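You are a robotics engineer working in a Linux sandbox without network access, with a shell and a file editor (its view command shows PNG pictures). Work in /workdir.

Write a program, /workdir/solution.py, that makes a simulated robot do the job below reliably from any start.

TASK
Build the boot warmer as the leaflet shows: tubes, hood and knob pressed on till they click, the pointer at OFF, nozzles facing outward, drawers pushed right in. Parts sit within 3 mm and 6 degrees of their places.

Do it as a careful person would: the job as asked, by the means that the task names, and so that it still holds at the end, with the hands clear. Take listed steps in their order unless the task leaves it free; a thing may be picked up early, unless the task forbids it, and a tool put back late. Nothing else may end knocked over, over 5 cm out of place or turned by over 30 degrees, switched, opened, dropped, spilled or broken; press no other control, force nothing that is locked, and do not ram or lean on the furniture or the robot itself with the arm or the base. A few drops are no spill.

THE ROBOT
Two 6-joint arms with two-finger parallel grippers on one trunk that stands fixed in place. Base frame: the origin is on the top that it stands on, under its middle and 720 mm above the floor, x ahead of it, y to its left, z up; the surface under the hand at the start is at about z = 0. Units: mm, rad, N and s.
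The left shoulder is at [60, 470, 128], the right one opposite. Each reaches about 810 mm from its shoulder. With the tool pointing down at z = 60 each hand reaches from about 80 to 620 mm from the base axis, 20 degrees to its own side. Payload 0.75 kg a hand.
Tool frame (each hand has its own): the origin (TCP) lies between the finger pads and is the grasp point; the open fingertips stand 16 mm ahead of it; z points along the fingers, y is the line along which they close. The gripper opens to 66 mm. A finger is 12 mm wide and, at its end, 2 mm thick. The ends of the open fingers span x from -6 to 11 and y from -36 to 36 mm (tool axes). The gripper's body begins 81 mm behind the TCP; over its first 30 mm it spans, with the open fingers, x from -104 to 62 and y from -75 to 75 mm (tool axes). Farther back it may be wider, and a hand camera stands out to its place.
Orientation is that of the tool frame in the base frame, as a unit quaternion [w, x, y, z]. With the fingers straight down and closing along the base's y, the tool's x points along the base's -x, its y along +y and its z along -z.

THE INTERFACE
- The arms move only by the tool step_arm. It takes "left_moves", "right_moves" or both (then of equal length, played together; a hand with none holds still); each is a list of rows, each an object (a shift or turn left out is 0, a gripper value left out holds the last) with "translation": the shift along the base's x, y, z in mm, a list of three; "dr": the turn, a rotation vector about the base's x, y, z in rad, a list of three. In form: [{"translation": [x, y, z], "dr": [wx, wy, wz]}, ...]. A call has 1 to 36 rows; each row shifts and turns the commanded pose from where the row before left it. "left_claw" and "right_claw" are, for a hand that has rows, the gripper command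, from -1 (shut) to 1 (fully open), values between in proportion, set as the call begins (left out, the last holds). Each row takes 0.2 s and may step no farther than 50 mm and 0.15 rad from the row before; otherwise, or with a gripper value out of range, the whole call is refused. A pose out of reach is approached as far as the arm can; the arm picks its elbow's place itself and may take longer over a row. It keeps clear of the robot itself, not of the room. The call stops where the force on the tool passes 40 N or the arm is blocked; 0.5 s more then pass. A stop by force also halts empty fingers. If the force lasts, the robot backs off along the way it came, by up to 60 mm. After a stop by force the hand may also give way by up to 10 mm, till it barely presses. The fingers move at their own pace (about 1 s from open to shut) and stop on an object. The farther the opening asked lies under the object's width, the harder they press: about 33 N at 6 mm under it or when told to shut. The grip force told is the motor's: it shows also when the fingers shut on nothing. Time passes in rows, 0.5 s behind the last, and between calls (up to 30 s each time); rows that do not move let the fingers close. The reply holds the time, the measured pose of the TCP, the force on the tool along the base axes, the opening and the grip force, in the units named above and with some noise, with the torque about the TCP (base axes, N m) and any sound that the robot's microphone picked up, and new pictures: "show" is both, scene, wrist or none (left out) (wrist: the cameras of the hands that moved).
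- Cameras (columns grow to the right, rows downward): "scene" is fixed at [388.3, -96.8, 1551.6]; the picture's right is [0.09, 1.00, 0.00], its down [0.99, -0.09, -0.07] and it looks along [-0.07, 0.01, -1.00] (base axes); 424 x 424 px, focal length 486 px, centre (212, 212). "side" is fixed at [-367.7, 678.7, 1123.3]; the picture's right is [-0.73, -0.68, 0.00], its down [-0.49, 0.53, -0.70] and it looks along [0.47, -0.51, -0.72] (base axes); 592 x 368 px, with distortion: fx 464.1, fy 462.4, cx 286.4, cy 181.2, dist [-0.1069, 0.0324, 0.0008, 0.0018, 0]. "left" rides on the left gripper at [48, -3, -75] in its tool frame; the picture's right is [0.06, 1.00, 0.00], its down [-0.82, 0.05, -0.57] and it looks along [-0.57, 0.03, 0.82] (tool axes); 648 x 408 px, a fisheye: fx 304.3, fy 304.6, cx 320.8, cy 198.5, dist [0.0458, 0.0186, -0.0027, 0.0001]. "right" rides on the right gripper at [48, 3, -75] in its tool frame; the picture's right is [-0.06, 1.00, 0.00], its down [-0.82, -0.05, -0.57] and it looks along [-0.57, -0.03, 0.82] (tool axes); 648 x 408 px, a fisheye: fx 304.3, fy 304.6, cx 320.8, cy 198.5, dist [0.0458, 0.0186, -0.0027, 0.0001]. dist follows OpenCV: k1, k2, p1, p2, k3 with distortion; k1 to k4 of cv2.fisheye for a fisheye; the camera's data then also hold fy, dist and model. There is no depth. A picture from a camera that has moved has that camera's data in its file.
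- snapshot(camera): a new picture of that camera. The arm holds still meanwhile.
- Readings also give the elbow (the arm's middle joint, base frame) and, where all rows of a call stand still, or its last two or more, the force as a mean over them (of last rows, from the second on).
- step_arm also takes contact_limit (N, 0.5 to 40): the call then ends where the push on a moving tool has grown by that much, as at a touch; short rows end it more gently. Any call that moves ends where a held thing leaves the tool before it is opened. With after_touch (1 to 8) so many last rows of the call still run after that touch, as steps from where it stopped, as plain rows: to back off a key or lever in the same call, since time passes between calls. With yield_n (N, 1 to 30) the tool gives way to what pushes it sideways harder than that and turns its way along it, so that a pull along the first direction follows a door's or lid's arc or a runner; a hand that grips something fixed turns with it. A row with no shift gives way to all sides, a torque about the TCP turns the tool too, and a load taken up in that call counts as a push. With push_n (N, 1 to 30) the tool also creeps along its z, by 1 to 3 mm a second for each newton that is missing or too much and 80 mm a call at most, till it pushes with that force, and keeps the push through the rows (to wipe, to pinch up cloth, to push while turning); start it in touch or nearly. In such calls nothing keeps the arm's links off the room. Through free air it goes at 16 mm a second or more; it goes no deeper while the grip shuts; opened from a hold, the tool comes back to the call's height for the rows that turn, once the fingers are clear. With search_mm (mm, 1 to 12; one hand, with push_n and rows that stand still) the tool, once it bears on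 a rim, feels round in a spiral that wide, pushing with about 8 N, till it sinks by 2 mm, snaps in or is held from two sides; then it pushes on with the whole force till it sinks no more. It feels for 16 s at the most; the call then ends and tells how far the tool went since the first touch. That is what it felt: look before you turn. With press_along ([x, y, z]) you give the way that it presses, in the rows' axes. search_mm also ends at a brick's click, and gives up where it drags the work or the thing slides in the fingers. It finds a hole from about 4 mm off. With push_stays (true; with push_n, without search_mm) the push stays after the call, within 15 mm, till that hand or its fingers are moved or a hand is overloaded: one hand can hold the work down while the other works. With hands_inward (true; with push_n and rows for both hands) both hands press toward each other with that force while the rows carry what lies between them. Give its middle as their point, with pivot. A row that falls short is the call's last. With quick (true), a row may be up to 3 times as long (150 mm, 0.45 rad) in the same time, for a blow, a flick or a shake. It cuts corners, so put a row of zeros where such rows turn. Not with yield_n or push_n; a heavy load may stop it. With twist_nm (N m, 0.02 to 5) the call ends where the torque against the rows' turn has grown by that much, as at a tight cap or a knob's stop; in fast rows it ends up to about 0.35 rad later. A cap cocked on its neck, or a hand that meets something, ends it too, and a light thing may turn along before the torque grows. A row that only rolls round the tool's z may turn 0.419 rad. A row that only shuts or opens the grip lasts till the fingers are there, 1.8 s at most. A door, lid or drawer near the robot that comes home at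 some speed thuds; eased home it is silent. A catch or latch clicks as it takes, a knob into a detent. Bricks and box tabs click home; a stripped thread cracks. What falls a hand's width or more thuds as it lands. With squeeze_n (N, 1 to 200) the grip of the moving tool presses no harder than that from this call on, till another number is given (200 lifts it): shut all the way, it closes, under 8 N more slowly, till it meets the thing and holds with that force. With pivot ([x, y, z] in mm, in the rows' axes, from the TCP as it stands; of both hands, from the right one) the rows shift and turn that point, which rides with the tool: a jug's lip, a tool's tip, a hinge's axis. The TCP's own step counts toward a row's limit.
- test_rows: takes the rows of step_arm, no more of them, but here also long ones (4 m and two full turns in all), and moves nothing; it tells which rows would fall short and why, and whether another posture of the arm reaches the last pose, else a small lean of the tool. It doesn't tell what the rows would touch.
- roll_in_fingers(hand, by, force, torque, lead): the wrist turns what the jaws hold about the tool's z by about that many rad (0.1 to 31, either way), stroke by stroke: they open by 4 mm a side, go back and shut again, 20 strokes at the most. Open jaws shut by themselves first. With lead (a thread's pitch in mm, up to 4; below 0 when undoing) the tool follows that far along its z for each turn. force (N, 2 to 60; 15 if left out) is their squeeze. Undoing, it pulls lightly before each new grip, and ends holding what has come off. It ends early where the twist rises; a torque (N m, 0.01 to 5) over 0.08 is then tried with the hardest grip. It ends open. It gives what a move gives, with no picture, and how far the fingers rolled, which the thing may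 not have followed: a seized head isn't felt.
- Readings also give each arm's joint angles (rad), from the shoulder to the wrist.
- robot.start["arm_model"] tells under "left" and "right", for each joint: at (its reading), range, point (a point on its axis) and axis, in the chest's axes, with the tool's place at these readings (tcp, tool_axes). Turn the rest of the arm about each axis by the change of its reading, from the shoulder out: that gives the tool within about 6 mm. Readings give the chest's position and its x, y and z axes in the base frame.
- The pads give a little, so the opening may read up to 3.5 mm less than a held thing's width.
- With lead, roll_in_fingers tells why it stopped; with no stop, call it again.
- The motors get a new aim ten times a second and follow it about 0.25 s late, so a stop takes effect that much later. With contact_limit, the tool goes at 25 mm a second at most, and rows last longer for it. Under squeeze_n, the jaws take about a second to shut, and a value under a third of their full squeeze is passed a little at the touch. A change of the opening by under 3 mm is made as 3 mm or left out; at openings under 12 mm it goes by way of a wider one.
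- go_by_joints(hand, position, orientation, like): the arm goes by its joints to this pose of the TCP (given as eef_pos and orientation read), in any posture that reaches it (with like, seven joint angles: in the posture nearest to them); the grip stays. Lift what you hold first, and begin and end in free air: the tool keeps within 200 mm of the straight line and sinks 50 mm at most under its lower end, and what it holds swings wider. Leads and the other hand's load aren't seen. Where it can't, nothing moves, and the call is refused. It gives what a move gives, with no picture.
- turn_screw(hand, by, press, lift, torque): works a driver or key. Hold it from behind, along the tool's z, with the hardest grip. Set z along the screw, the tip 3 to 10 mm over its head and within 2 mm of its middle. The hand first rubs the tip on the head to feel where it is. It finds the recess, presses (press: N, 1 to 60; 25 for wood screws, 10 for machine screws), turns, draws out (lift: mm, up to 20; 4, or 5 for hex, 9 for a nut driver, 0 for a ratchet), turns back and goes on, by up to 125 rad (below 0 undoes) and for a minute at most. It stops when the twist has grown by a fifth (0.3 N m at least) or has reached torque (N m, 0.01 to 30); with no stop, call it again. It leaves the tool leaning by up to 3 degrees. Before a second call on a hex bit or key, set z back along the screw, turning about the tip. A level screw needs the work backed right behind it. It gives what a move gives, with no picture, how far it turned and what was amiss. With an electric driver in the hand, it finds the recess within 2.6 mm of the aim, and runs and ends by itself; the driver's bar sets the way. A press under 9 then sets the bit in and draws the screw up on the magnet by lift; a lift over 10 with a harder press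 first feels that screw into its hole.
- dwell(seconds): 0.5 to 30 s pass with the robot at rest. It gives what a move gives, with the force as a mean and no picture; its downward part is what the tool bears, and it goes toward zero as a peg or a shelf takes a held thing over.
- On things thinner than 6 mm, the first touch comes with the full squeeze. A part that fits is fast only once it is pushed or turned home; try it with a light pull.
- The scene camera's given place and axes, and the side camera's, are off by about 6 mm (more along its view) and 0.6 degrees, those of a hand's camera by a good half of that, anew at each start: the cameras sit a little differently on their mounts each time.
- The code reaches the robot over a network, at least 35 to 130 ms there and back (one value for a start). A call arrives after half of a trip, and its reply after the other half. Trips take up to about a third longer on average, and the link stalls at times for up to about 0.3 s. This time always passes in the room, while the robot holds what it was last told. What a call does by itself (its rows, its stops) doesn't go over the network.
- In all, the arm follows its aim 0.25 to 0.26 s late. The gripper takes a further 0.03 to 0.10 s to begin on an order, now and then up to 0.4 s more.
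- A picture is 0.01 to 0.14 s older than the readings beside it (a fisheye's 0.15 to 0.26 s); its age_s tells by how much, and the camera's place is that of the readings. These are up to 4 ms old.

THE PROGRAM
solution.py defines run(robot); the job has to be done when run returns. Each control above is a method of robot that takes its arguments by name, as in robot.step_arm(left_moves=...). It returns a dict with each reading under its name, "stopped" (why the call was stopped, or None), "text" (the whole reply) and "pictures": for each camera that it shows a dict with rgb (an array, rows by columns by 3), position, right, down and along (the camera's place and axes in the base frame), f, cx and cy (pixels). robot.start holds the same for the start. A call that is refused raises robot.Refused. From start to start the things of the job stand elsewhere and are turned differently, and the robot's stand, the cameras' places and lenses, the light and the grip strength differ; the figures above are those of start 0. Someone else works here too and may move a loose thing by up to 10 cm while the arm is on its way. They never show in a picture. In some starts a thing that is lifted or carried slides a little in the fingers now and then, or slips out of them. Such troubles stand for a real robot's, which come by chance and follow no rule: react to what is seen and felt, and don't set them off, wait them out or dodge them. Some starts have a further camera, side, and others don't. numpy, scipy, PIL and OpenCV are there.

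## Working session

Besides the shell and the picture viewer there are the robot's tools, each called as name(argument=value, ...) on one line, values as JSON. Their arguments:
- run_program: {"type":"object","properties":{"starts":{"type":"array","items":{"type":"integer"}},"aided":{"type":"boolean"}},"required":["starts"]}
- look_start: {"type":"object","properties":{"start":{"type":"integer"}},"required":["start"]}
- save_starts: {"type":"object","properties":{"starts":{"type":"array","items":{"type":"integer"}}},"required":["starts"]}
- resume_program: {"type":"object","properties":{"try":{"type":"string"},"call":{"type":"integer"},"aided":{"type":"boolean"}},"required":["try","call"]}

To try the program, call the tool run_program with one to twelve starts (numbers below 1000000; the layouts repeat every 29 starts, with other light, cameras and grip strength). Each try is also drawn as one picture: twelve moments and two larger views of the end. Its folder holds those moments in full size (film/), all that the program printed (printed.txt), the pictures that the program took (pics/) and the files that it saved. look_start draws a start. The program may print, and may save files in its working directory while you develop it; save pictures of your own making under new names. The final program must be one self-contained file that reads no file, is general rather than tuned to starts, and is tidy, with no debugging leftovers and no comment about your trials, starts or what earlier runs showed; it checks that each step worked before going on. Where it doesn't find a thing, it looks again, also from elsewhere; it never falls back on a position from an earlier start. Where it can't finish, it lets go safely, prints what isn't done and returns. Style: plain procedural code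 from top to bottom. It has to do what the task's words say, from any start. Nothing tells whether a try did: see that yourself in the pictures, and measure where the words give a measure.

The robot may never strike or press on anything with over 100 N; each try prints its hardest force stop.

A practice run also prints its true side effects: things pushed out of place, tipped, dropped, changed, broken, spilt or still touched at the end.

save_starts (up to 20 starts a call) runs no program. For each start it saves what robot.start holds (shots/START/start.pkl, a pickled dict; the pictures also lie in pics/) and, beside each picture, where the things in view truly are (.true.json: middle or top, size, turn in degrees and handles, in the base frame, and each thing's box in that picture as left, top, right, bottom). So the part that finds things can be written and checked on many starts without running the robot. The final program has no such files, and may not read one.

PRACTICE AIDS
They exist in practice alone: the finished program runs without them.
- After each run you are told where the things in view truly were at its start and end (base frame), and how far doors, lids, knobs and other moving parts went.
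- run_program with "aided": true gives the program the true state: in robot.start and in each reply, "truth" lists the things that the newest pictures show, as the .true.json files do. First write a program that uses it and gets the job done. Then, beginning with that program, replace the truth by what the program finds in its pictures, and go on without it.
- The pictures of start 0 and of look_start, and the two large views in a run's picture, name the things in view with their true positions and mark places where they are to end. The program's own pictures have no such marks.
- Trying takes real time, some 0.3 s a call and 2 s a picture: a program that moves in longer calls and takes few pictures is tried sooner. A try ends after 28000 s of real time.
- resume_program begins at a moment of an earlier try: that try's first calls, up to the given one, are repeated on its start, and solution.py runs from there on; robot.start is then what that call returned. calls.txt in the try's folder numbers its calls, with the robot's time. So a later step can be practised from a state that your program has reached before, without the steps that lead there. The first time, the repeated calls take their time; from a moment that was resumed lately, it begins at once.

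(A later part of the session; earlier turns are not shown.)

```bash
cd /workdir && cat src/10_geom.py src/35_hand.py src/50_motion.py
```

```text
"""Builds the boot warmer with two arms and their hand cameras.

All places are kept in the frame of the work board: its origin lies on the table under the middle of
the base, x points away from the robot and y to the left. Each arm is first calibrated against that
frame. Parts are found and measured by fitting their shapes to the edges in the pictures.
Units are mm, rad, N and s; a pose is a 4 x 4 matrix.
"""
from contextlib import suppress

import cv2
import numpy as np
from scipy.sparse.csgraph import dijkstra
from scipy.spatial import ConvexHull, cKDTree
from scipy.spatial.transform import Rotation

X, Y, Z = np.eye(3)
DEG = np.pi / 180
SIDE = {"left": 1, "right": -1}
OTHER = {"left": "right", "right": "left"}


class Record:
    """A bundle of named values."""

    def __init__(self, **values):
        vars(self).update(values)


# ---------------------------------------------------------------- poses

def rot(vector):
    return cv2.Rodrigues(np.array(vector, float))[0]


def rotvec(R):
    return Rotation.from_matrix(R).as_rotvec()


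def norm(v):
    return np.sqrt(np.einsum("...i,...i", v, v))


def unit(v):
    return v / (norm(v)[..., None] + 1e-12)


def pose(place=(0, 0, 0), turn=(0, 0, 0)):
    T = np.eye(4)
    T[:3, :3] = rot(turn)
    T[:3, 3] = place
    return T


def frame(place, z, y):
    """The pose whose z axis is z and whose y axis lies nearest to y."""
    z = unit(z)
    y = unit(y - z * (z @ y))
    T = pose(place)
    T[:3, :3] = np.column_stack([np.cross(y, z), y, z])
    return T


invert = np.linalg.inv


def apply(T, points):
    return np.asarray(points) @ T[..., :3, :3].swapaxes(-1, -2) + (T[:3, 3] if T.ndim == 2 else T[..., None, :3, 3])


def twist(six):
    return pose(six[3:], six[:3])


def untwist(T):
    return np.r_[rotvec(T[:3, :3]), T[:3, 3]]


def angle(a, b):
    return np.arccos(np.clip(unit(a) @ unit(b), -1, 1))


def grid(*axes):
    return np.stack(np.meshgrid(*axes, indexing="ij"), -1).reshape(-1, len(axes))


# ---------------------------------------------------------------- the arms

UPPER_ARM, ELBOW_SET, FOREARM, HAND = 300.0, 59.55, 300.0, 199.8
JOINT_LOW = np.array([-2.4, -1.7, 0.62, -2.9, 0.25, -2.95])
JOINT_HIGH = np.array([2.4, 1.15, 2.95, 2.9, 2.12, 2.95])
JOINT_SLACK = np.array([2.2, 10.5, 5.5, 3, 2.5, 2.5]) / 1000
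JOINT_STIFFNESS = np.array([100, 320, 240, 63, 110, 30])


def about(axis, angles):
    """Poses turned by these angles about the x, y or z axis (0, 1 or 2)."""
    T = np.tile(np.eye(4), np.shape(angles) + (1, 1))
    i, j = (axis + 1) % 3, (axis + 2) % 3
    T[..., i, i] = T[..., j, j] = np.cos(angles)
    T[..., j, i], T[..., i, j] = np.sin(angles), -np.sin(angles)
    return T


def links(q):
    """Poses of the elbow, the wrist and the tool for the joint angles q, seen from the shoulder."""
    elbow = about(2, q[..., 0]) @ about(1, q[..., 1]) @ pose([ELBOW_SET, 0, UPPER_ARM]) @ about(1, q[..., 2])
    wrist = elbow @ pose(FOREARM * Z) @ about(2, q[..., 3]) @ about(1, q[..., 4])
    return elbow, wrist, wrist @ about(2, q[..., 5]) @ pose(HAND * Z)


def joints_for(T):
    """Joint angles for tool poses seen from the shoulder; out of reach, the elbow comes out straight."""
    x, y, z = np.moveaxis(T[..., :3, 3] - HAND * T[..., :3, 2], -1, 0)
    upper, bend = np.hypot(ELBOW_SET, UPPER_ARM), np.arctan2(ELBOW_SET, UPPER_ARM)
    fold = np.arccos(np.clip((x * x + y * y + z * z - upper ** 2 - FOREARM ** 2) / (2 * upper * FOREARM), -1, 1))
    waist, elbow = np.arctan2(y, x), fold + bend
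    shoulder = np.arctan2(np.hypot(x, y), z) - np.arctan2(FOREARM * np.sin(fold), upper + FOREARM * np.cos(fold)) - bend
    M = about(1, -shoulder - elbow) @ about(2, -waist) @ T
    return np.stack([waist, shoulder, elbow, np.arctan2(M[..., 1, 2], M[..., 0, 2]),
                     np.arccos(np.clip(M[..., 2, 2], -1, 1)), np.arctan2(M[..., 2, 1], -M[..., 2, 0])], -1)


def shoulder_of(hand):
    return pose([60, 470 * SIDE[hand], 128])


def read_tool(reply, hand):
    w, x, y, z = reply[hand + "_orientation"]
    return pose(reply[hand + "_eef_pos"], Rotation.from_quat([x, y, z, w]).as_rotvec())


def read_joints(reply, hand):
    """The six joint angles, signed alike for both arms and refined by the finer reading of the tool's place."""
    q = np.array(reply[hand + "_joint angles"])[[0, 1, 3, 4, 5, 6]]
    q[[0, 3, 5]] *= -SIDE[hand]
    miss = np.array(reply[hand + "_eef_pos"]) - (shoulder_of(hand) @ links(q)[2])[:3, 3]
    slopes = (links(q + np.eye(6) * 1e-3)[2] - links(q)[2])[:, :3, 3].T
    return q + 1e-3 * slopes.T @ np.linalg.solve(slopes @ slopes.T + 0.01 * np.eye(3), miss)


# ---------------------------------------------------------------- the hand

def finger_shape(side, sections):
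    """A shut finger, from sections that give z, the span along x and the span along y."""
    return shape(loft([rectangle((x1 - x0) / 2, (y1 - y0) / 2, z, ((x0 + x1) / 2, side * (y0 + y1) / 2))
                       for z, x0, x1, y0, y1 in sections], "dark"))


def body_shape():
    """The hand behind its fingers: rail, camera, camera block and wrist."""
    boxes = [([-12, -75, -100], [38, 75, -74]), ([38, -12, -96], [63, 12, -71]), ([-112, -22, -131], [-68, 22, -89]),
             ([-68, -20, -130], [-12, 20, -100]), ([-42, -25, -130], [22, 25, -100])]
    return shape(*[block(low, high, "dark") for low, high in boxes])


def finger_points(side):
    near, far = scatter(FINGERS[side], 3)[0], scatter(FINGERS[side], 8)[0]
    return np.vstack([near[near[:, 2] > -14], far[far[:, 2] <= -14]])


FINGER = [(-76, -15, 32, 7, 25.6), (-54, -26, 33, 6.2, 25.6), (-47, -24, 31.5, 5.8, 25.6), (-38, -20.5, 21, 5.2, 24.5),
          (-26.2, -16.2, 16.75, 4.06, 20.66), (15.05, -1.25, 8.75, -0.1, 1.6)]
PINCH = np.array([3.0, 0, 6])
HAND_CAMERA = frame([48, 0, -75], np.array([-0.57, 0, 0.82]), -X)
HAND_LENS = dict(f=304, fy=304, cx=321, cy=199, dist=[0.046, 0.019, -0.003, 0], model="fisheye")
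FINGERS = {side: finger_shape(side, FINGER) for side in (1, -1)}
BODY_POINTS, BODY_CORNERS = scatter(body_shape(), 11)[0], np.unique(body_shape().quads.reshape(-1, 3), axis=0)
FINGER_POINTS = np.vstack([finger_points(1), finger_points(-1)])
FOREARM_POINTS, WRIST_POINTS = np.outer(np.arange(0, 301, 30), Z), np.outer([0, 25, 50], Z)


def finger_covers(tool, opening):
    return [(FINGERS[side], tool @ pose(side * opening / 2 * Y)) for side in (1, -1)]


def hand_points(opening):
    return FINGER_POINTS + np.outer(np.where(np.arange(len(FINGER_POINTS)) < len(FINGER_POINTS) / 2, 0.5, -0.5) * opening, Y)


# ---------------------------------------------------------------- keeping clear

BENCH_END, LEAFLET_FOOT = 615.0, 168.0
HALVES = {"left": np.array([[-340, -50], [230, 630]]), "right": np.array([[-340, -630], [230, 50]])}


def prism_gap(out, above):
    return np.hypot(np.maximum(out, 0), np.maximum(above, 0)) + np.minimum(np.maximum(out, above), 0)


def support_gap(work, points):
    """How far points lie from the table, the board with its holders, and the base."""
    x, y, z = np.moveaxis(apply(invert(work.board).astype(points.dtype), points), -1, 0)
    gaps = [z, prism_gap(np.maximum(np.abs(x) - 145, np.abs(y) - 420), z - BOARD_TOP),
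            prism_gap(np.abs(np.hypot(x - 78, np.abs(np.abs(y) - 255) - 40) - 15.6) - 2.5, z - HOLDER_TOP),
            prism_gap(np.abs(np.hypot(np.abs(x - 67.5) - 37.5, np.abs(y) - 385) - 16.3) - 2.5, z - HOLDER_TOP)]
    x, y, z = np.moveaxis(apply(invert(work.base).astype(points.dtype), points), -1, 0)
    gaps += [prism_gap(np.hypot(np.maximum(np.abs(x) - 65, 0), np.maximum(np.abs(y) - 115, 0)) - 15, z - BASE_TOP),
             prism_gap(np.maximum(np.abs(x - 22) - 36, np.abs(y) - 25.5), z - WELL_TOP),
             prism_gap(np.hypot(x - SPINDLE[0], y) - 3, z - 90)]
    return np.minimum.reduce(gaps)


def leaflet_gap(points):
    return np.maximum(0.81 * (LEAFLET_FOOT - points[..., 0]) + 0.59 * points[..., 2], points[..., 2] - 280)


def room_gap(work, points, leeway=0):
    """How far points lie from the leaflets (given some leeway), the cloth between them, the wall, and the robot's mast and feet."""
    x, y, z = np.moveaxis(points, -1, 0)
    gaps = [leaflet_gap(points) + leeway, prism_gap(np.maximum(195 - x, np.abs(y) - 100), z - 50) + leeway,
            y + BENCH_END, np.hypot(x - work.mast[0], y - work.mast[1]) - 60]
    for arm in work.arms.values():
        out = np.hypot(x - arm.stand[0, 3], y - arm.stand[1, 3])
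        gaps += [prism_gap(out - 104, z - 20), prism_gap(out - 55, z - 170)]
    return np.minimum.reduce(gaps)


def part_cloud(work, but=()):
    """A search tree over the surfaces of the parts that lie or stand somewhere, with each point's normal and part."""
    parts = [part for part in work.parts if part not in but]
    tree = cKDTree(np.vstack([[[0, 0, -1000.0]], *[apply(part.T, part.kind.points) for part in parts]]), balanced_tree=False)
    normals = np.vstack([Z, *[part.kind.normals @ part.T[:3, :3].T for part in parts]])
    owners = np.repeat(np.array([None, *parts], object), [1, *[len(part.kind.points) for part in parts]])
    return Record(tree=tree, normals=normals, owners=owners)


def nearest(cloud, points, reach):
    """For each point, the distance and the number of the cloud's nearest point; 100 and 0 where none is within reach."""
    distances, numbers = np.full(points.shape[:-1], 100.0), np.zeros(points.shape[:-1], int)
    low = points[..., 2] < cloud.tree.maxes[2] + reach
    distances[low], numbers[low] = cloud.tree.query(points[low], distance_upper_bound=reach)
    return np.minimum(distances, 100), numbers % cloud.tree.n


def gaps(work, arm, qs, opening, cloud, load=np.zeros((0, 3))):
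    """For each posture: the least room toward fixed things; and for each point of the arm: its room toward the nearest part, and that part."""
    elbow, wrist, tool = (arm.stand @ T for T in links(qs + arm.offsets))
    groups = [(hand_points(opening), tool, 0), (BODY_POINTS, tool, 7), (load, tool, 0),
              (FOREARM_POINTS, elbow, 42), (WRIST_POINTS, wrist, 45), ([-ELBOW_SET * X], elbow @ about(1, -qs[:, 2]), 48)]
    points = np.concatenate([apply(T, group) for group, T, _ in groups], 1)
    radii = np.concatenate([np.full(len(group), radius) for group, _, radius in groups])
    loose, numbers = np.concatenate([nearest(cloud, points[:, radii < 10], 28), nearest(cloud, points[:, radii > 10], 70)], 2)
    points = points.astype(np.float32)
    fixed = np.minimum.reduce([support_gap(work, points), room_gap(work, points, 16 * (radii == 0)), points[..., 2] - work.unseen_height]) - radii
    as_read = apply(links(qs)[2], np.vstack([groups[0][0], groups[1][0]]))
    guarded = prism_gap(np.hypot(as_read[..., 0], as_read[..., 1]) - 113, as_read[..., 2] + 43)
    return np.minimum(fixed.min(1), guarded.min(1)), loose - radii, cloud.owners[numbers.astype(int)]


# ---------------------------------------------------------------- moving

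class Trouble(Exception):
    """A step did not work."""


class NoWay(Trouble):
    """The arm has no free way to where it should go, and has not moved."""


def tool_pose(arm, q=None):
    return arm.stand @ links((arm.q if q is None else q) + arm.offsets)[2]


def solve(arm, T):
    return joints_for(invert(arm.stand) @ T) - arm.offsets


def strain(qs):
    """The cost of postures: it grows toward the joints' limits and is infinite beyond them."""
    room = np.minimum(qs - JOINT_LOW, JOINT_HIGH - qs)
    return np.where(room.min(-1) > 0, (ramp(room, 0.4, 0) ** 2) @ [1, 1, 1.5, 1, 1.5, 1], np.inf)


def within_limits(qs):
    return (qs > JOINT_LOW - 0.09).all() and (qs < JOINT_HIGH + 0.09).all()


def take_readings(work, reply):
    for arm in work.arms.values():
        arm.q, arm.opening = read_joints(reply, arm.hand), reply[arm.hand + "_opening"]
        arm.force, arm.torque = np.array([reply[arm.hand + "_ft_force"], reply[arm.hand + "_torque"]]) @ arm.stand[:3, :3].T


def listen(work, arm, reply):
    """Notes when the part nearest to the hand is heard to snap onto its seat, or to pop off it."""
    heard = " ".join(line for line in reply["text"].splitlines() if line.startswith("heard"))
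    if "snap" in heard or "pop" in heard:
        at = (invert(work.base) @ tool_pose(arm))[:2, 3]
        seat = min((seat for seat in work.seats if seat.clicks), key=lambda seat: norm(seat.T[:2, 3] - at))
        seat.fast = heard.rfind("snap") > heard.rfind("pop")


def step(work, arm, rows, opening=None, **options):
    if opening is not None:
        options[arm.hand + "_claw"] = float(np.clip(opening / 33 - 1, -1, 1))
    try:
        reply = work.robot.step_arm(**{arm.hand + "_moves": rows}, **options)
    except work.robot.Refused as refusal:
        raise Trouble(str(refusal)) from None
    take_readings(work, reply)
    listen(work, arm, reply)
    if reply["stopped"]:
        arm.lead = np.zeros(6)
        raise Trouble(reply["stopped"])
    return reply


def drive(work, arm, commands, picture=False, **options):
    """Moves the command as from the first of these postures through the others; returns the reply."""
    rows, start, tools = [], arm.q, links(np.array(commands))[2]
    for a, b in zip(tools, tools[1:]):
        shift, turn = b[:3, 3] - a[:3, 3], rotvec(b[:3, :3] @ a[:3, :3].T)
        count = int(max(norm(shift) / 49, norm(turn) / 0.148)) + 1
        rows += [{"translation": (shift / count).tolist(), "dr": (turn / count).tolist()}] * count
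    rows += [{}, {}] * picture
    while len(rows) > 36:
        step(work, arm, rows[:34], **options)
        rows = rows[34:]
    reply = step(work, arm, rows, show="wrist" if picture else "none", **options)
    arm.lead = arm.lead + commands[-1] - commands[0] - (arm.q - start)
    return reply


def steer(work, arm, postures, touching=False, **options):
    """Goes through postures on straight lines in joint space, leading each joint by what its friction holds back.

    arm.lead is how far the command lies ahead of the joints. In free air, any more of it than friction explains is sag.
    """
    path = [arm.q]
    for q in postures:
        tools = links(np.linspace(path[-1], q, 21))[2]
        turns = Rotation.from_matrix(tools[1:, :3, :3] @ tools[:-1, :3, :3].swapaxes(1, 2)).magnitude()
        effort = np.maximum(np.maximum(norm(np.diff(tools[:, :3, 3], axis=0)) / 34, turns / 0.115), np.abs(q - path[-1]).max() / 4)
        run = np.r_[0, np.cumsum(effort + 1e-9)]
        shares = np.interp(np.linspace(0, run[-1], int(run[-1]) + 2)[1:], run, np.linspace(0, 1, 21))
        path += list(path[-1] + shares[:, None] * (q - path[-1]))
    commands, lead = [arm.q], np.clip(arm.lead, -JOINT_SLACK, JOINT_SLACK) * (not touching)
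    for before, after in zip(path, path[1:]):
        lead = np.where(np.abs(after - before) > 0.0012, np.sign(after - before) * JOINT_SLACK, lead)
        commands.append(after + lead - arm.lead)
    reply = drive(work, arm, commands, **options)
    if not touching:
        arm.lead = np.clip(arm.lead, -JOINT_SLACK, JOINT_SLACK)
    return reply


def glide(work, arm, T, pace=0.5, **options):
    """Takes the tool to the pose T on a straight line."""
    now = tool_pose(arm)
    shift, turn = T[:3, 3] - now[:3, 3], rotvec(now[:3, :3].T @ T[:3, :3])
    shares = np.linspace(0, 1, int(max(norm(shift) / (33 * pace), norm(turn) / (0.11 * pace))) + 2)[1:]
    postures = solve(arm, np.array([pose(shift * share) @ now @ pose(turn=turn * share) for share in shares]))
    if np.abs(np.diff([arm.q, *postures], axis=0)).max() > 0.6 or (postures[:, 2] < 0.35).any():
        raise NoWay("the arm cannot go straight there")
    return steer(work, arm, postures, **options)


def settle(work, arm, T, point=np.zeros(3), within=(1, 1, 1), tries=6):
    """Corrects the tool's pose until a point that rides with it is this near its aim, along the board's axes."""
    for _ in range(tries):
        now = tool_pose(arm)
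        miss = norm((apply(now, point) - apply(T, point)) / within)
        if miss < 1 and norm(rotvec(now[:3, :3] @ T[:3, :3].T)) < 0.015:
            return True
        if norm(arm.force) > 14:
            raise Trouble("something is in the way")
        glide(work, arm, T)
    return False


def rest_posture(arm, roll):
    """The arm drawn up over its own end of the bench."""
    return np.array([-0.3 * SIDE[arm.hand], -0.15, 1.25, 0, 1.7, roll])


def route(work, arm, goal, opening, load=np.zeros((0, 3)), but=()):
    """Postures on a short, free way to the posture goal, or None."""
    cloud = part_cloud(work, but)

    def room(qs):
        fixed, loose, _ = gaps(work, arm, qs, opening, cloud, load)
        return np.minimum(fixed, loose.min(1))

    def length(a, b):
        return np.abs((a - b) * [500, 500, 400, 200, 250, 130]).sum(-1)

    def needed(qs):
        return np.minimum(np.minimum(ends[0] + climb * length(qs, arm.q), ends[1] + climb * length(qs, goal)) - 2, 10 + 100 * climb)

    def search(vias):
        vias = vias[strain(vias) < np.inf]
        stops = np.vstack([arm.q, goal, vias[room(vias) > needed(vias)]])
        lengths, checked = length(stops[:, None], stops) + 60, np.eye(len(stops), dtype=bool)
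        for _ in range(150):
            before = dijkstra(lengths, indices=1, return_predecessors=True)[1]
            if before[0] < 0:
                break
            way = [0]
            while way[-1] != 1:
                way.append(before[way[-1]])
            for i, j in zip(way, way[1:]):
                qs = np.linspace(stops[i], stops[j], int(lengths[i, j] / 28) + 4)[1:-1]
                if not checked[i, j] and any((room(qs[k::4]) < needed(qs[k::4])).any() for k in (2, 0, 1, 3)):
                    lengths[i, j] = lengths[j, i] = 0
                    break
                checked[i, j] = checked[j, i] = True
            else:
                return stops[way[1:]]
        return None

    ends, near, far = room(np.array([arm.q, goal])), [], []
    if ends[1] < -5 or not within_limits(goal):
        return None
    for q in (arm.q, goal):
        tool = tool_pose(arm, q)
        inward = unit(tool[:3, 3] * [-1, -1, 0])
        shifts = [45 * Z, 100 * Z, 170 * Z, -50 * tool[:3, 2], 60 * Z - 70 * tool[:3, 2], 150 * Z - 90 * tool[:3, 2], 90 * (Z + inward)]
        near += [via for via in solve(arm, np.array([pose(shift) @ tool for shift in shifts])) if np.abs(via - q).max() < 1.5]
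        far += [np.r_[q[0], -0.5, 1.5, q[3:]], np.r_[q[0], -0.1, 1.2, q[3:]], np.r_[q[0], -0.1, 1.2, 0, 1.5, q[5]]]
        far += [rest_posture(arm, q[5]), np.r_[-0.7 * SIDE[arm.hand], -0.1, 1.2, q[3:]]]
    vias = np.array(near + far)
    for more, climb in ((0, 0.1), (20, 0.04), (50, 0.01)):
        others = np.vstack([[arm.q, goal] * 4, vias])[work.dice.integers(len(vias) + 8, size=more)]
        way = search(np.vstack([vias, others + work.dice.normal([0, -0.1, 0, 0, 0, 0], 0.2, (more, 6))]))
        if way is not None:
            return way
    return None


def travel(work, arm, goal, opening=None, **options):
    """Takes the arm, with what it holds, through free air to the posture goal."""
    load = apply(arm.held.in_hand, arm.held.kind.few) if arm.held else np.zeros((0, 3))
    way = route(work, arm, goal, max(arm.opening, opening or 0), load, [arm.held])
    if way is None:
        raise NoWay("no free way")
    return steer(work, arm, way, opening=opening, **options)


def give(work, arm, force, torque=np.zeros(3)):
    """Shifts the command by as much as the joints give under this load on the tool."""
    now = tool_pose(arm)
    slopes = np.array([np.r_[(T - now)[:3, 3], 1000 * rotvec(T[:3, :3] @ now[:3, :3].T)] for T in tool_pose(arm, arm.q + 1e-3 * np.eye(6))])
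    drive(work, arm, [arm.q, arm.q + slopes @ np.r_[force, torque] / JOINT_STIFFNESS])


def ease(work, arm):
    """Takes the load off the arm, in steps that do not overshoot."""
    steer(work, arm, [arm.q], touching=True)
    for _ in range(6):
        if norm(arm.force) > 4.5 or norm(arm.torque) > 0.3:
            give(work, arm, 0.7 * arm.force, 0.7 * arm.torque)
    arm.lead = np.zeros(6)
```

```bash
cd /workdir && cat src/65_find.py
```

```text
# ---------------------------------------------------------------- finding the parts

CELL, CLEAR_FIT, PALE = 4.0, 0.53, ("white", "grey")


def uncovered(view, covers):
    """A mask of the pixels that neither the fingers nor these shapes cover."""
    mask = cv2.circle(np.zeros(view.colour.shape[:2], np.uint8), (int(view.lens["cx"]), int(view.lens["cy"])), 350, 1, -1)
    for model, T in [*view.covers, *covers]:
        quads = apply(invert(view.camera) @ T, model.quads)
        quads = quads[quads[..., 2].min(1) > 0]
        rims = np.linspace(quads, np.roll(quads, -1, 1), 4, endpoint=False, axis=2).reshape(-1, 16, 3)
        for rim in np.round(project(view.lens, rims)).astype(np.int32):
            cv2.fillConvexPoly(mask, rim, 0)
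    return cv2.erode(mask, np.ones((7, 7)), borderValue=0)


def cue(paint, view):
    """Where a picture speaks for a part of this paint.

    Pale parts stand out from the table only by their edges; for them, the phase holds twice the heading of a level edge.
    """
    soft = cv2.GaussianBlur(view.colour, (0, 0), 0.8)
    match = paint_match(paint, soft)
    if paint not in PALE:
        return np.dstack([match, 0 * match])
    light = np.log(soft[..., 2] + 0.15)
    tangents = np.dstack([cv2.Sobel(light, -1, 0, 1), -cv2.Sobel(light, -1, 1, 0)])
    strength = ramp(norm(tangents), 0.08, 0.45) * cv2.dilate(match, np.ones((5, 5)))
    at, field = strength > 0, np.zeros(strength.shape, np.complex64)
    pixels = np.argwhere(at)[:, ::-1]
    planes = np.cross(rays(view.lens, pixels), rays(view.lens, pixels + unit(tangents[at]))) @ view.camera[:3, :3].T
    field[at] = -strength[at] * np.exp(2j * np.arctan2(planes[:, 1], planes[:, 0]))
    return cv2.GaussianBlur(np.dstack([field.real, field.imag]), (0, 0), 1.5)


def gather_votes(paint, views, covers, low, high):
    """For each cell of a box, the mean cue of the views that see it."""
    axes = [np.arange(a, b, CELL, dtype=np.float32) for a, b in zip(low, high)]
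    cells, total = grid(*axes), 0
    for view in views:
        lines = apply(invert(view.camera).astype(np.float32), cells)
        layers = (np.dstack([cue(paint, view), np.ones(view.colour.shape[:2])]) * uncovered(view, covers)[..., None]).astype(np.float32)
        total = total + sample(layers, project(view.lens, lines)) * ramp(norm(lines), 650, 300)[:, None]
    return ((total[:, 0] + 1j * total[:, 1]) / (total[:, 2] + 0.5)).astype(np.complex64).reshape([len(axis) for axis in axes])


def turn_between(kind, a, b):
    """The least angle between two poses of a part, given the turns that leave it the same."""
    traces = np.einsum("ij,kij->k", a[:3, :3], (b @ kind.alike)[:, :3, :3])
    return np.arccos(np.clip((traces.max() - 1) / 2, -1, 1))


def resting(kind, up):
    """The pose of a part that rests on the plane z = 0 with this direction up, and its middle over the origin."""
    T = invert(frame(np.zeros(3), up, Y if abs(up[1]) < 0.9 else X))
    T[:3, 3] = -np.r_[apply(T, kind.middle)[:2], apply(T, kind.hull)[:, 2].min()]
    return T


def stencil(kind, T):
    """Points and weights that sum up the votes for a part at T: its top's edges, or its inside against its surroundings."""
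    def some(values):
        return values[np.random.default_rng(0).permutation(len(values))[:60]]

    if kind.paint in PALE:
        ends = apply(T, kind.model.ends[kind.model.sharp | kind.model.printed])
        ends = ends[(ends[..., 2].min(1) > ends[..., 2].max() - 3) & (norm(ends[:, 1] - ends[:, 0]) > 10)]
        marks = some(np.array([[*point, np.arctan2(*(b - a)[1::-1])] for a, b in ends for point in np.linspace(a, b, int(norm(b - a) / 2))]))
        return marks[:, :3], np.exp(-2j * marks[:, 3]) / len(marks)
    points, normals = apply(T, kind.points), kind.normals @ T[:3, :3].T
    within, around = some((points - 3 * normals)[normals[:, 2] > -0.3]), (points + 7 * normals)[np.abs(normals[:, 2]) < 0.8]
    around = some(around[(cKDTree(points).query(around)[0] > 6) & (around[:, 2] > 0.4 * points[:, 2].max())])
    return np.vstack([within, around]), np.r_[np.full(len(within), 1 / len(within)), np.full(len(around), -0.8 / len(around))]


def could_lie(work, kind, T, slack):
    """Whether a part at T rests on something and stays out of all else, if T may be off by slack."""
    points = apply(T, kind.points)
    support, others = support_gap(work, points), nearest(part_cloud(work), points, 15)[0]
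    fixed = np.minimum(support, np.minimum(room_gap(work, points) + 8, BENCH_END - points[:, 1]))
    return (fixed < -slack).mean() < 0.06 and (others < 2.5).mean() < 0.15 and min(support.min(), others.min()) < slack


def guesses(work, kind, votes, low, count):
    """Resting poses of a part that match the votes, in up to count groups of one place each, the best first."""
    places = grid(*[low[k] + CELL * np.arange(votes.shape[k]) for k in (0, 1)], [low[2] + 20.0])
    free = (room_gap(work, places) > -8) & (support_gap(work, places + 15 * Z) > 0)
    most = np.abs(votes[..., 3:]).max(2)
    promise = (cv2.GaussianBlur(most, (0, 0), 3) - 0.7 * cv2.GaussianBlur(most, (0, 0), 10)).ravel() * free
    likely = np.argsort(-promise)[:3500 if kind.paint in (*PALE, "dark") else 1000]
    places = (places[likely, None] + np.outer([-20, -16, -12, -8, 0, 8], Z)).reshape(-1, 3)
    padded, found = np.pad(votes, 30), []
    strides = np.array(padded.strides) // padded.itemsize
    cells = (np.round((places - low) / CELL).astype(int) + 30) @ strides
    for up in kind.rests:
        rest = resting(kind, up)
        points, weights = stencil(kind, rest)
        for yaw in np.arange(0, 360, 10) * DEG:
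            turned = about(2, yaw) @ rest
            if (yaw and turn_between(kind, rest, turned) < 0.15) or (yaw > 3.1 and len(kind.alike) == 2 and abs(up[2]) == 1):
                continue
            offsets = np.round(apply(about(2, yaw), points) / CELL).astype(int) @ strides
            phase = np.exp(-2j * yaw) if kind.paint in PALE else 1
            scores = ((weights * phase).astype(np.complex64) @ padded.take(cells + offsets[:, None])).real
            scores *= 1 - 0.008 * np.maximum(places[:, 2] - low[2] - 12, 0)
            for _ in range(6):
                best = scores.argmax()
                found.append(Record(score=scores[best], at=places[best], T=pose(places[best]) @ turned))
                scores[norm(places[:, :2] - places[best, :2]) < 25] = 0
    groups = []
    for guess in sorted(found, key=lambda guess: -guess.score):
        near = next((group for group in groups if norm(group[0].at[:2] - guess.at[:2]) < 35), None)
        if not near:
            if len(groups) < count and guess.score > (0.1 if kind.paint in PALE else 0.25) and could_lie(work, kind, guess.T, 9):
                groups.append([guess])
        elif len(near) < (2 if kind in TUBES else 5) and guess.score > 0.7 * near[0].score:
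            if all(turn_between(kind, guess.T, other.T) > 0.7 for other in near):
                if kind not in TUBES or abs(guess.T[:3, 2] @ near[0].T[:3, 2]) < 0.8:
                    near.append(guess)
    return groups


def covers_near(work, place, but=None):
    """The base and the parts that may hide something at this place."""
    return [(BASE, work.base)] + [(part.kind.model, part.T) for part in work.parts
                                  if part is not but and norm(part.T[:2, 3] - place[:2]) < 200]


def aim_pointer(T, views):
    """Turns a knob's pose so that its pointer lies on the white mark, or faces down if there is none to be seen."""
    T = T if T[2, 2] > 0 else T @ pose(17.9 * Z, np.pi * X)
    turns = T @ about(2, np.arange(120) * 3 * DEG)
    points, whiteness = apply(turns, grid(np.arange(3, 13), [-0.7, 0.7], [17.9])), 0
    for view in views:
        colours = sample(view.colour, project(view.lens, apply(invert(view.camera), points)))
        whiteness = whiteness + (colours[..., 1] / (colours[..., 0] + 0.1)).mean(1) * paint_match("red", colours).mean()
    return turns[whiteness.argmax()] if whiteness.max() > 1.15 * np.median(whiteness) else T @ pose(17.9 * Z, np.pi * X)


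def slide_tube(kind, T, views, covers, reach, flips=(0,)):
    """Slides a tube along its axis, maybe also end for end, to where its flange and its ends meet edges."""
    shifts, tries = np.outer(np.arange(-reach, reach + 1, 1.5), Z), []
    masks = [uncovered(view, covers) for view in views]
    for flip in flips:
        start, scores = T @ pose(kind.middle, flip * X) @ pose(-kind.middle), np.zeros(len(shifts))
        for view, mask in zip(views, masks):
            line = outline(kind.model, start, Record(**{**vars(view), "covers": []}), 4)
            if len(line.points):
                pixels = project(view.lens, apply(invert(view.camera) @ start, line.points + shifts[:, None]))
                line = Record(**{key: np.concatenate([value] * len(shifts)) for key, value in vars(line).items()})
                line.pixels = pixels.reshape(-1, 2)
                offset, clear = find_edges(view, line, 1.5)
                scores += ((clear * np.exp(-0.4 * offset ** 2) - 0.3).reshape(len(shifts), -1) * sample(mask, pixels)).sum(1)
        tries.append((scores.max(), start @ pose(shifts[scores.argmax()])))
    return max(tries, key=lambda tried: tried[0])[1]


def likeliest(fits, margin):
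    """The first of the fits, unless another gains more by this share of its edges' length."""
    return max(fits, key=lambda found: found.gain + margin * (fits[0].length + 200) * (found is fits[0]))


def fit_part(kind, T, views, covers, spread, reaches):
    """Fits a part to the views, also from the poses that are easily mistaken for the one found; upside down is the least likely."""
    def from_pose(start):
        found = fit(kind.model, start, views, spread, reaches, pose(apply(start, kind.middle)), covers)
        found.gain -= 0.15 * (found.length + 200) * (found.T[2, 2] < -0.7)
        return found

    found = from_pose(T)
    found = likeliest([found, *[from_pose(found.T @ slip) for slip in kind.slips]], 0.03)
    found.kind, found.views = kind, len(views)
    return found


def measure(work, kind, T, views, but=None, rough=True, most=6):
    """Fits a part that lies about at T to the views that show it best."""
    middle = apply(T, kind.middle)
    covers = covers_near(work, middle, but)
    shown = [len(outline(kind.model, T, view, 12, covers[:1]).points) for view in views]
    views = [views[k] for k in np.argsort(shown)[::-1][:most] if shown[k] > 0.2 * max(shown)]
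    if rough:
        T = fit(kind.model, T, views, [0.15] * 3 + [6] * 3, (10, 7, 5, 3), pose(middle), covers, 6).T
    if kind in TUBES:
        T = slide_tube(kind, T, views, covers, *((36, (0, np.pi)) if rough else (9,)))
    if kind is KNOB and views:
        T = aim_pointer(T, views)
    if most < 6:
        return fit(kind.model, T, views, [0.05] * 3 + [2.5] * 3, (2.5, 1.5), pose(apply(T, kind.middle)), covers, 5)
    return fit_part(kind, T, views, covers, [0.05] * 3 + [2.5] * 3, (4, 2.5, 1.5))


def measure_again(work, part, views):
    """Fits a known part to new views, searching more widely if it fits poorly where it was."""
    found = measure(work, part.kind, part.T, views, part, rough=False)
    return found if found.met > 0.6 else likeliest([found, measure(work, part.kind, part.T, views, part)], 0.06)


def level(T):
    return pose([*T[:2, 3], 0], rotvec(T[:3, :3]) * Z)


def fit_support(model, T, views, near, covers):
    """The pose of the base or the board as the views see it around a place; None if it is not there."""
    fits = [fit(model, T, views, [0.006] * 3 + [3] * 3, (*wide, 5, 3, 2, 1.5), pose(near), covers) for wide in ((), (12, 8))]
    lying = [found for found in fits if norm(found.moved[:2]) < 1.2 * DEG and abs(found.moved[5]) < 3.5]
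    found = likeliest(lying or fits, 0.03)
    note("   support %.2f" % found.met, found.length, found.moved * [57, 57, 57, 1, 1, 1], len(lying))  #D
    keep(views[-1], model, found.T)  #D
    if found.length > 300 and found.met < 0.3:
        return None
    return found.T if lying and found.length > 300 else T


def follow(known, seen):
    """The new record of a support's pose; a change within the doubt of one sighting is taken up only in part."""
    change = untwist(invert(known) @ level(seen))
    return known @ twist(change * (1 if norm(change * [0, 0, 140, 1, 1, 0]) > 3.5 else 0.3))


def sight_board(work, views, near):
    seen = fit_support(BOARD, work.board, views, near, covers_near(work, near))
    if seen is not None:
        work.board = follow(work.board, seen)
    return seen


def sight_base(work, views, near, start=None):
    """Measures the base with the tubes that stand on it, and moves the built parts along in the record."""
    tubes = [part for part in work.parts if part.seat and part.kind in TUBES]
    model = shape(*BASE.skins, *[(apply(part.seat.T, rings), paints) for part in tubes for rings, paints in part.kind.model.skins])
    covers = [(part.kind.model, part.T) for part in work.parts if part not in tubes and norm(part.T[:2, 3] - near[:2]) < 260]
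    seen = fit_support(model, work.base if start is None else start, views, near, covers)
    if seen is not None:
        before, work.base = work.base, follow(work.base, seen)
        for part in [part for part in work.parts if part.seat]:
            part.T = work.base @ invert(before) @ part.T
    return seen


def sight_fixtures(work, views):
    """Follows the base and the board if they have been moved."""
    before = work.base
    if sight_base(work, views, work.base[:3, 3] + BASE_TOP * Z) is None:
        starts = [match_landmarks(view, np.eye(4), [(0, 1), (0, 1), (0.6, 0.04)], [(130, 6.5), (130, 6.5), (0, 1)], False) for view in views]
        sight_base(work, views, work.base[:3, 3] + BASE_TOP * Z, max(starts, key=lambda start: start[1])[0])
    if sight_board(work, views, work.board[:3, 3]) is None:
        work.board = work.base @ invert(before) @ work.board
        sight_board(work, views, work.board[:3, 3])


def add_part(work, found):
    """Takes a fitted part into the record, if it is clear enough and has room there."""
    if found.met > 0.36 and found.views > 1 and could_lie(work, found.kind, found.T, 4):
        work.parts.append(Record(kind=found.kind, T=found.T, met=found.met, seat=None))


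def spot_parts(work, kinds, views, corners, floor=0):
    """Adds the parts of these kinds that the views show between two corners of the bench, and are not known yet."""
    low, high = np.column_stack([corners, [floor, floor + 30]])
    for paint in dict.fromkeys(kind.paint for kind in kinds):
        alike = [kind for kind in kinds if kind.paint == paint]
        covers = [(part.kind.model, part.T) for part in work.parts] + [(BASE, work.base)] * (paint == "dark")
        votes, fits = gather_votes(paint, views, covers, low, high + np.ptp(alike[0].hull, axis=0).max() * Z), []
        for kind in alike:
            for group in guesses(work, kind, votes, low, 4):
                best = max((measure(work, kind, guess.T, views, most=4) for guess in group), key=lambda found: found.met)
                if best.met > 0.28:
                    fits.append(measure(work, kind, best.T, views, rough=best.met < 0.55))
        for found in sorted(fits, key=lambda found: (0.3 - found.met) * len(found.kind.points)):
            note("   spot", found.kind.name, "%.2f" % found.met, apply(found.T, found.kind.middle))  #D
            add_part(work, found)


def lacking(work):
    """Forgets the least clear parts of kinds of which too many were found; returns the kinds of which too few were."""
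    for kind, count in KINDS:
        for part in sorted((part for part in work.parts if part.kind is kind), key=lambda part: (not part.seat, -part.met))[count:]:
            work.parts.remove(part)
    return [kind for kind, count in KINDS if sum(part.kind is kind for part in work.parts) < count]


def review(work, corners, count):
    """Looks anew between two corners of the bench: measures the parts there, forgets those that are gone and seeks the lacking."""
    arm = work.arms["left" if corners[:, 1].sum() > 0 else "right"]
    views, doubtful = list(tour(work, arm, bench_spots(work, *corners), count, (210, 320))), []
    if not views:
        return lacking(work)
    sight_fixtures(work, views)
    for part in [part for part in work.parts if not part.seat]:
        middle = apply(part.T, part.kind.middle)[:2]
        if (middle > corners[0]).all() and (middle < corners[1]).all():
            found = measure(work, part.kind, part.T, views, part)
            note("   again", part.kind.name, "%.2f" % found.met, found.length, apply(found.T, found.kind.middle) - apply(part.T, part.kind.middle))  #D
            part.T, part.met = found.T, found.met
            if found.met < CLEAR_FIT:
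                work.parts.remove(part)
                doubtful.append(found)
    spot_parts(work, lacking(work), views, corners + [[-40], [40]])
    if (corners[0] < [80, 130]).all() and (corners[1] > [-80, -130]).all():
        spot_parts(work, [kind for kind in lacking(work) if kind not in TUBES], views, [[-100, -150], [100, 150]], BASE_TOP - BOARD_TOP)
    for found in doubtful:
        add_part(work, found)
    return lacking(work)


def around(place, reach):
    return np.clip(place[:2] + [[-reach], [reach]], HALVES["right"][0], HALVES["left"][1])


def search_bench(work, kinds):
    """Reviews the halves of the bench in turn while parts of these kinds are lacking."""
    for corners in HALVES.values():
        if set(kinds) & set(lacking(work)):
            review(work, corners, 12)


def take_stock(work):
    """Calibrates the arms and finds the parts."""
    for arm in work.arms.values():
        spot_parts(work, [kind for kind, _ in KINDS], calibrate(work, arm), HALVES[arm.hand])
    work.unseen_height = -100
    lacking(work)
    for part in [part for part in work.parts if part.met < CLEAR_FIT]:
        review(work, around(apply(part.T, part.kind.middle), 90), 5)
    search_bench(work, lacking(work))
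```

```bash
cd /workdir && cat tmp/mc.py tmp/pl1.py dev/run.py; ls runs | tail -12; df -h /workdir | tail -1
```

```text
__name__='x'; exec(open('/workdir/tmp/pl1.py').read())
def note(*a): pass
LAY=sorted(int(f.split('parts')[1][:-4]) for f in glob.glob('/workdir/tmp/parts*.pkl'))
def prep(s):
    w=world(s); w.failures=[]; w.B=Bof(s); return w
def seated(work,kind):
    for st in work.steps:
        if st[0].kind is kind: return st
        for x in st:
            c=[p for p in work.parts if p.kind is x.kind and not p.seat]
            if not c: continue
            p=min(c,key=lambda p:norm(p.T[:3,3]-x.T[:3,3])); p.T=x.T; p.seat=x; x.part=p
def toss(work,p,dice,drop):
    mid=apply(p.T,p.kind.middle); cloud=part_cloud(work,[p])
    for _ in range(300):
        a=dice.uniform(0,6.28); r=dice.uniform(10,100); at=mid[:2]+r*np.array([np.cos(a),np.sin(a)])
        ups=p.kind.rests if drop else p.kind.stands[:1] if p.kind in (HOOD,CARTRIDGE) else p.kind.stands
        if p.kind in TUBES or p.kind is NOZZLE: ups=p.kind.stands
        if p.kind is DRAWER: ups=ups[:2]
        if p.kind is HOOD: ups=ups[:3]
        up=ups[dice.integers(len(ups))]; T=pose([*at,9*(abs(at[0])<145 and abs(at[1])<420)],dice.uniform(0,6.28)*Z)@resting(p.kind,up)
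        P=apply(T,p.kind.points)
        if support_gap(work,P).min()>-.5 and room_gap(work,P).min()>2 and nearest(cloud,P,10)[0].min()>3 and abs(P[:,1]).max()<615 and (P[:,0]+work.B[0]).min()>20: p.T=T; return up
def play(work,seats,only=None,most=8):
    line=[]
    for k in range(most):
        free=[x for x in seats if not x.part]; parts=[p for p in work.parts if p.kind is seats[0].kind and not p.seat and only in (None,p)]
        if not free or not parts: return True,line
        t0=time.time()
        try: leg=choose(work,parts,free)
        except NoWay as e: line.append('!!NOWAY %s %s'%(SH[parts[0].kind.name],[apply(p.T,p.kind.middle).astype(int) for p in parts])); return False,line
        dt=time.time()-t0; arm,part=leg.arm,leg.part; G=part.kind.grips[leg.grip]; o=work.arms[OTHER[arm.hand]]; o.q=rest_posture(o,0); bad=''
        q=solve(arm,leg.start.tool@pose(-60*Z))
        if route(work,arm,q,leg.start.opening) is None: bad+='!R1'
        arm.q=solve(arm,pose(LIFT)@leg.start.tool); q=solve(arm,pose(leg.end.place.way)@leg.end.tool)
        if route(work,arm,q,part.kind.widths[leg.grip],apply(invert(G),part.kind.few),[part]) is None: bad+='!R2'
        arm.q=solve(arm,leg.end.tool@pose(-60*Z)); pl=leg.end.place; part.T=pl.T@leg.end.turn
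        if pl.seat: pl.seat.part,part.seat=part,pl.seat
        line.append('%s%s%s:%.1f/%.0f%s%s'%(SH[part.kind.name],arm.hand[0],'' if pl.seat else '>h' if pl.holder else '>f',leg.cost,lean(G),bad,'(%.0fs)'%dt if dt>8 else ''))
    return not [p for p in work.parts if p.kind is seats[0].kind and not p.seat and only in (None,p)],line+['END']
def case(seed):
    dice=np.random.default_rng(seed); s=LAY[dice.integers(len(LAY))]; kind=KINDS[seed%7][0]; work=prep(s); seats=seated(work,kind)
    c=[p for p in work.parts if p.kind is kind]
    if not c: return None
    p=c[dice.integers(len(c))]; up=toss(work,p,dice,seed//7%2); return work,seats,p,s,up
if os.environ.get('MODE')=='lay':
  for s in map(int,sys.argv[1:]):
    if s not in LAY: continue
    work=prep(s); t0=time.time(); L=[]
    for seats in work.steps: L+=play(work,seats,most=12)[1]
    print(s,'%.0fs'%(time.time()-t0),' '.join(L),flush=True)
if os.environ.get('MODE')=='mc':
  for seed in (range(*map(int,sys.argv[1:3])) if sys.argv[1]!='l' else map(int,sys.argv[2:])):
    c=case(seed)
    if not c or c[4] is None: continue
    work,seats,p,s,up=c; at=apply(p.T,p.kind.middle).astype(int); t0=time.time(); ok,line=play(work,seats,p)
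    print('ok ' if ok else 'BAD',seed,'lay',s,SH[p.kind.name],at,up.round(1),'%.0fs'%(time.time()-t0),' '.join(line),flush=True)
exec(open('/workdir/dev/data.py').read())
KN={k.name:k for k,n in KINDS}
SH={'nozzle':'N','drawer':'D','knob':'K','long tube':'L','short tube':'S','hood':'H','cartridge':'C'}
def world(s):
    B=Bof(s); work=Record(arms={},parts=[],board=np.eye(4),base=np.eye(4),unseen_height=-100,dice=np.random.default_rng(0),mast=-B)
    for h in SIDE:
        a=work.arms[h]=Record(hand=h,offsets=np.zeros(6),stand=pose(-B)@shoulder_of(h),held=None,opening=66); a.q=rest_posture(a,0)
    P=[(KN[n],T) for n,T in pickle.load(open(f'/workdir/tmp/parts{s}.pkl','rb'))]
    tr=[t for f in glob.glob(f'/workdir/shots/{s%29}/pics/*.true.json') for t in json.load(open(f))['things'] if t['name'][:4] in BYNAME]
    for k,T in P:
        if k.paint in PALE and len([1 for kk,_ in P if kk is k])>dict(KINDS)[k] and not any(BYNAME[t['name'][:4]] is k and norm(t['centre']-B-apply(T,k.middle))<10 for t in tr): continue
        work.parts.append(Record(kind=k,T=T,seat=None,failures=[]))
    work.steps=leaflet_steps(); work.seats=[x for st in work.steps for x in st]
    return work
def lean(G): return np.degrees(np.arccos(-G[2,2]))
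if __name__=='__main__':
  for s in map(int,sys.argv[1:]):
    work=world(s); line=[]; T0=time.time(); tp=0
    for seats in work.steps:
        for k in range(12):
            free=[x for x in seats if not x.part]; parts=[p for p in work.parts if p.kind is seats[0].kind and not p.seat]
            if not free or not parts: break
            t0=time.time()
            try: leg=choose(work,parts,free)
            except NoWay as e: line.append('!!NOWAY %s %s'%(SH[parts[0].kind.name],[apply(p.T,p.kind.middle).astype(int) for p in parts])); break
            dt=time.time()-t0; tp+=dt; arm,part=leg.arm,leg.part; G=part.kind.grips[leg.grip]; o=work.arms[OTHER[arm.hand]]; o.q=rest_posture(o,0); bad=''
            q=solve(arm,leg.start.tool@pose(-60*Z))
            if route(work,arm,q,leg.start.opening) is None: bad+='!R1'
            arm.q=solve(arm,pose(LIFT)@leg.start.tool); q=solve(arm,pose(leg.end.place.way)@leg.end.tool)
            if route(work,arm,q,part.kind.widths[leg.grip],apply(invert(G),part.kind.few),[part]) is None: bad+='!R2'
            arm.q=solve(arm,leg.end.tool@pose(-60*Z)); pl=leg.end.place; part.T=pl.T@leg.end.turn
            if pl.seat: pl.seat.part,part.seat=part,pl.seat
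            line.append('%s%s%s:%.1f/%.0f%s%s'%(SH[part.kind.name],arm.hand[0],'' if pl.seat else '>h' if pl.holder else '>f',leg.cost,lean(G),bad,'(%.0fs)'%dt if dt>5 else ''))
    print(s,'%.0f/%.0fs'%(tp,time.time()-T0),' '.join(line),flush=True)
exec(open('/workdir/dev/lib.py').read())
exec(open('/workdir/dev/logged.py').read().split("class Logged")[0])
def note(*a): print(*a)
def keep(*a): pass
def off(*a): return ''
def rdir(name): return glob.glob('/workdir/runs/%s*'%name)[0] if not os.path.isdir('/workdir/runs/'+name) else '/workdir/runs/'+name
def state(name,n):
    d=[d for d in loads(rdir(name)+'/check.pkl') if d['n']<=n][-1]
    steps=leaflet_steps(); work=Record(arms={h:Record(**a) for h,a in d['arms'].items()},parts=[],seats=[s for st in steps for s in st],steps=steps,dice=np.random.default_rng(0),**d['rest'])
    for nm,T,met,k in d['parts']:
        p=Record(kind=KN[nm],T=T,met=met,seat=None if k is None else work.seats[k]); work.parts.append(p)
        if p.seat: p.seat.part=p
    work.B=np.array([*[t for t in d['truth0'] if 'board' in t['name']][0]['centre'][:2],0]) if d['truth0'] else None
    return work
import json,functools
def logof(name):
    log=pickle.load(open(rdir(name)+'/log.pkl','rb')); n0=next(loads(rdir(name)+'/check.pkl'))['n'] if open(rdir(name)+'/out.txt').read(8)=='restored' else 0
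    return [None]*n0+log
@functools.cache
def picsof(name):
    F=sorted(glob.glob(rdir(name)+'/pics/*_left.json')+glob.glob(rdir(name)+'/pics/*_right.json')); return F,np.array([[*j['position'],*j['along'],*j['down']] for j in map(json.load,map(open,F))])
def viewof(name,work,log,n):
    r=log[n-1][2]; h=[h for h in SIDE if h in r['pictures']][0]; arm=work.arms[h]; p=r['pictures'][h]; F,P=picsof(name)
    p=dict(p,rgb=cv2.imread(F[norm(P-[*p['position'],*p['along'],*p['down']]).argmin()][:-4]+'png')[...,::-1]); arm.q=read_joints(r,h); arm.opening=r[h+'_opening']
    v=look(arm,dict(pictures={h:p})); v.truth=r.get('truth'); v.hand=h; return v
019_start31
019_start32
019_start33
019_start34
020_start35
020_start36
020_start37
020_start38
020_start39
020_start40
020_start41
020_start42
/dev/vda        252G  4.0G   78G   5% /
```

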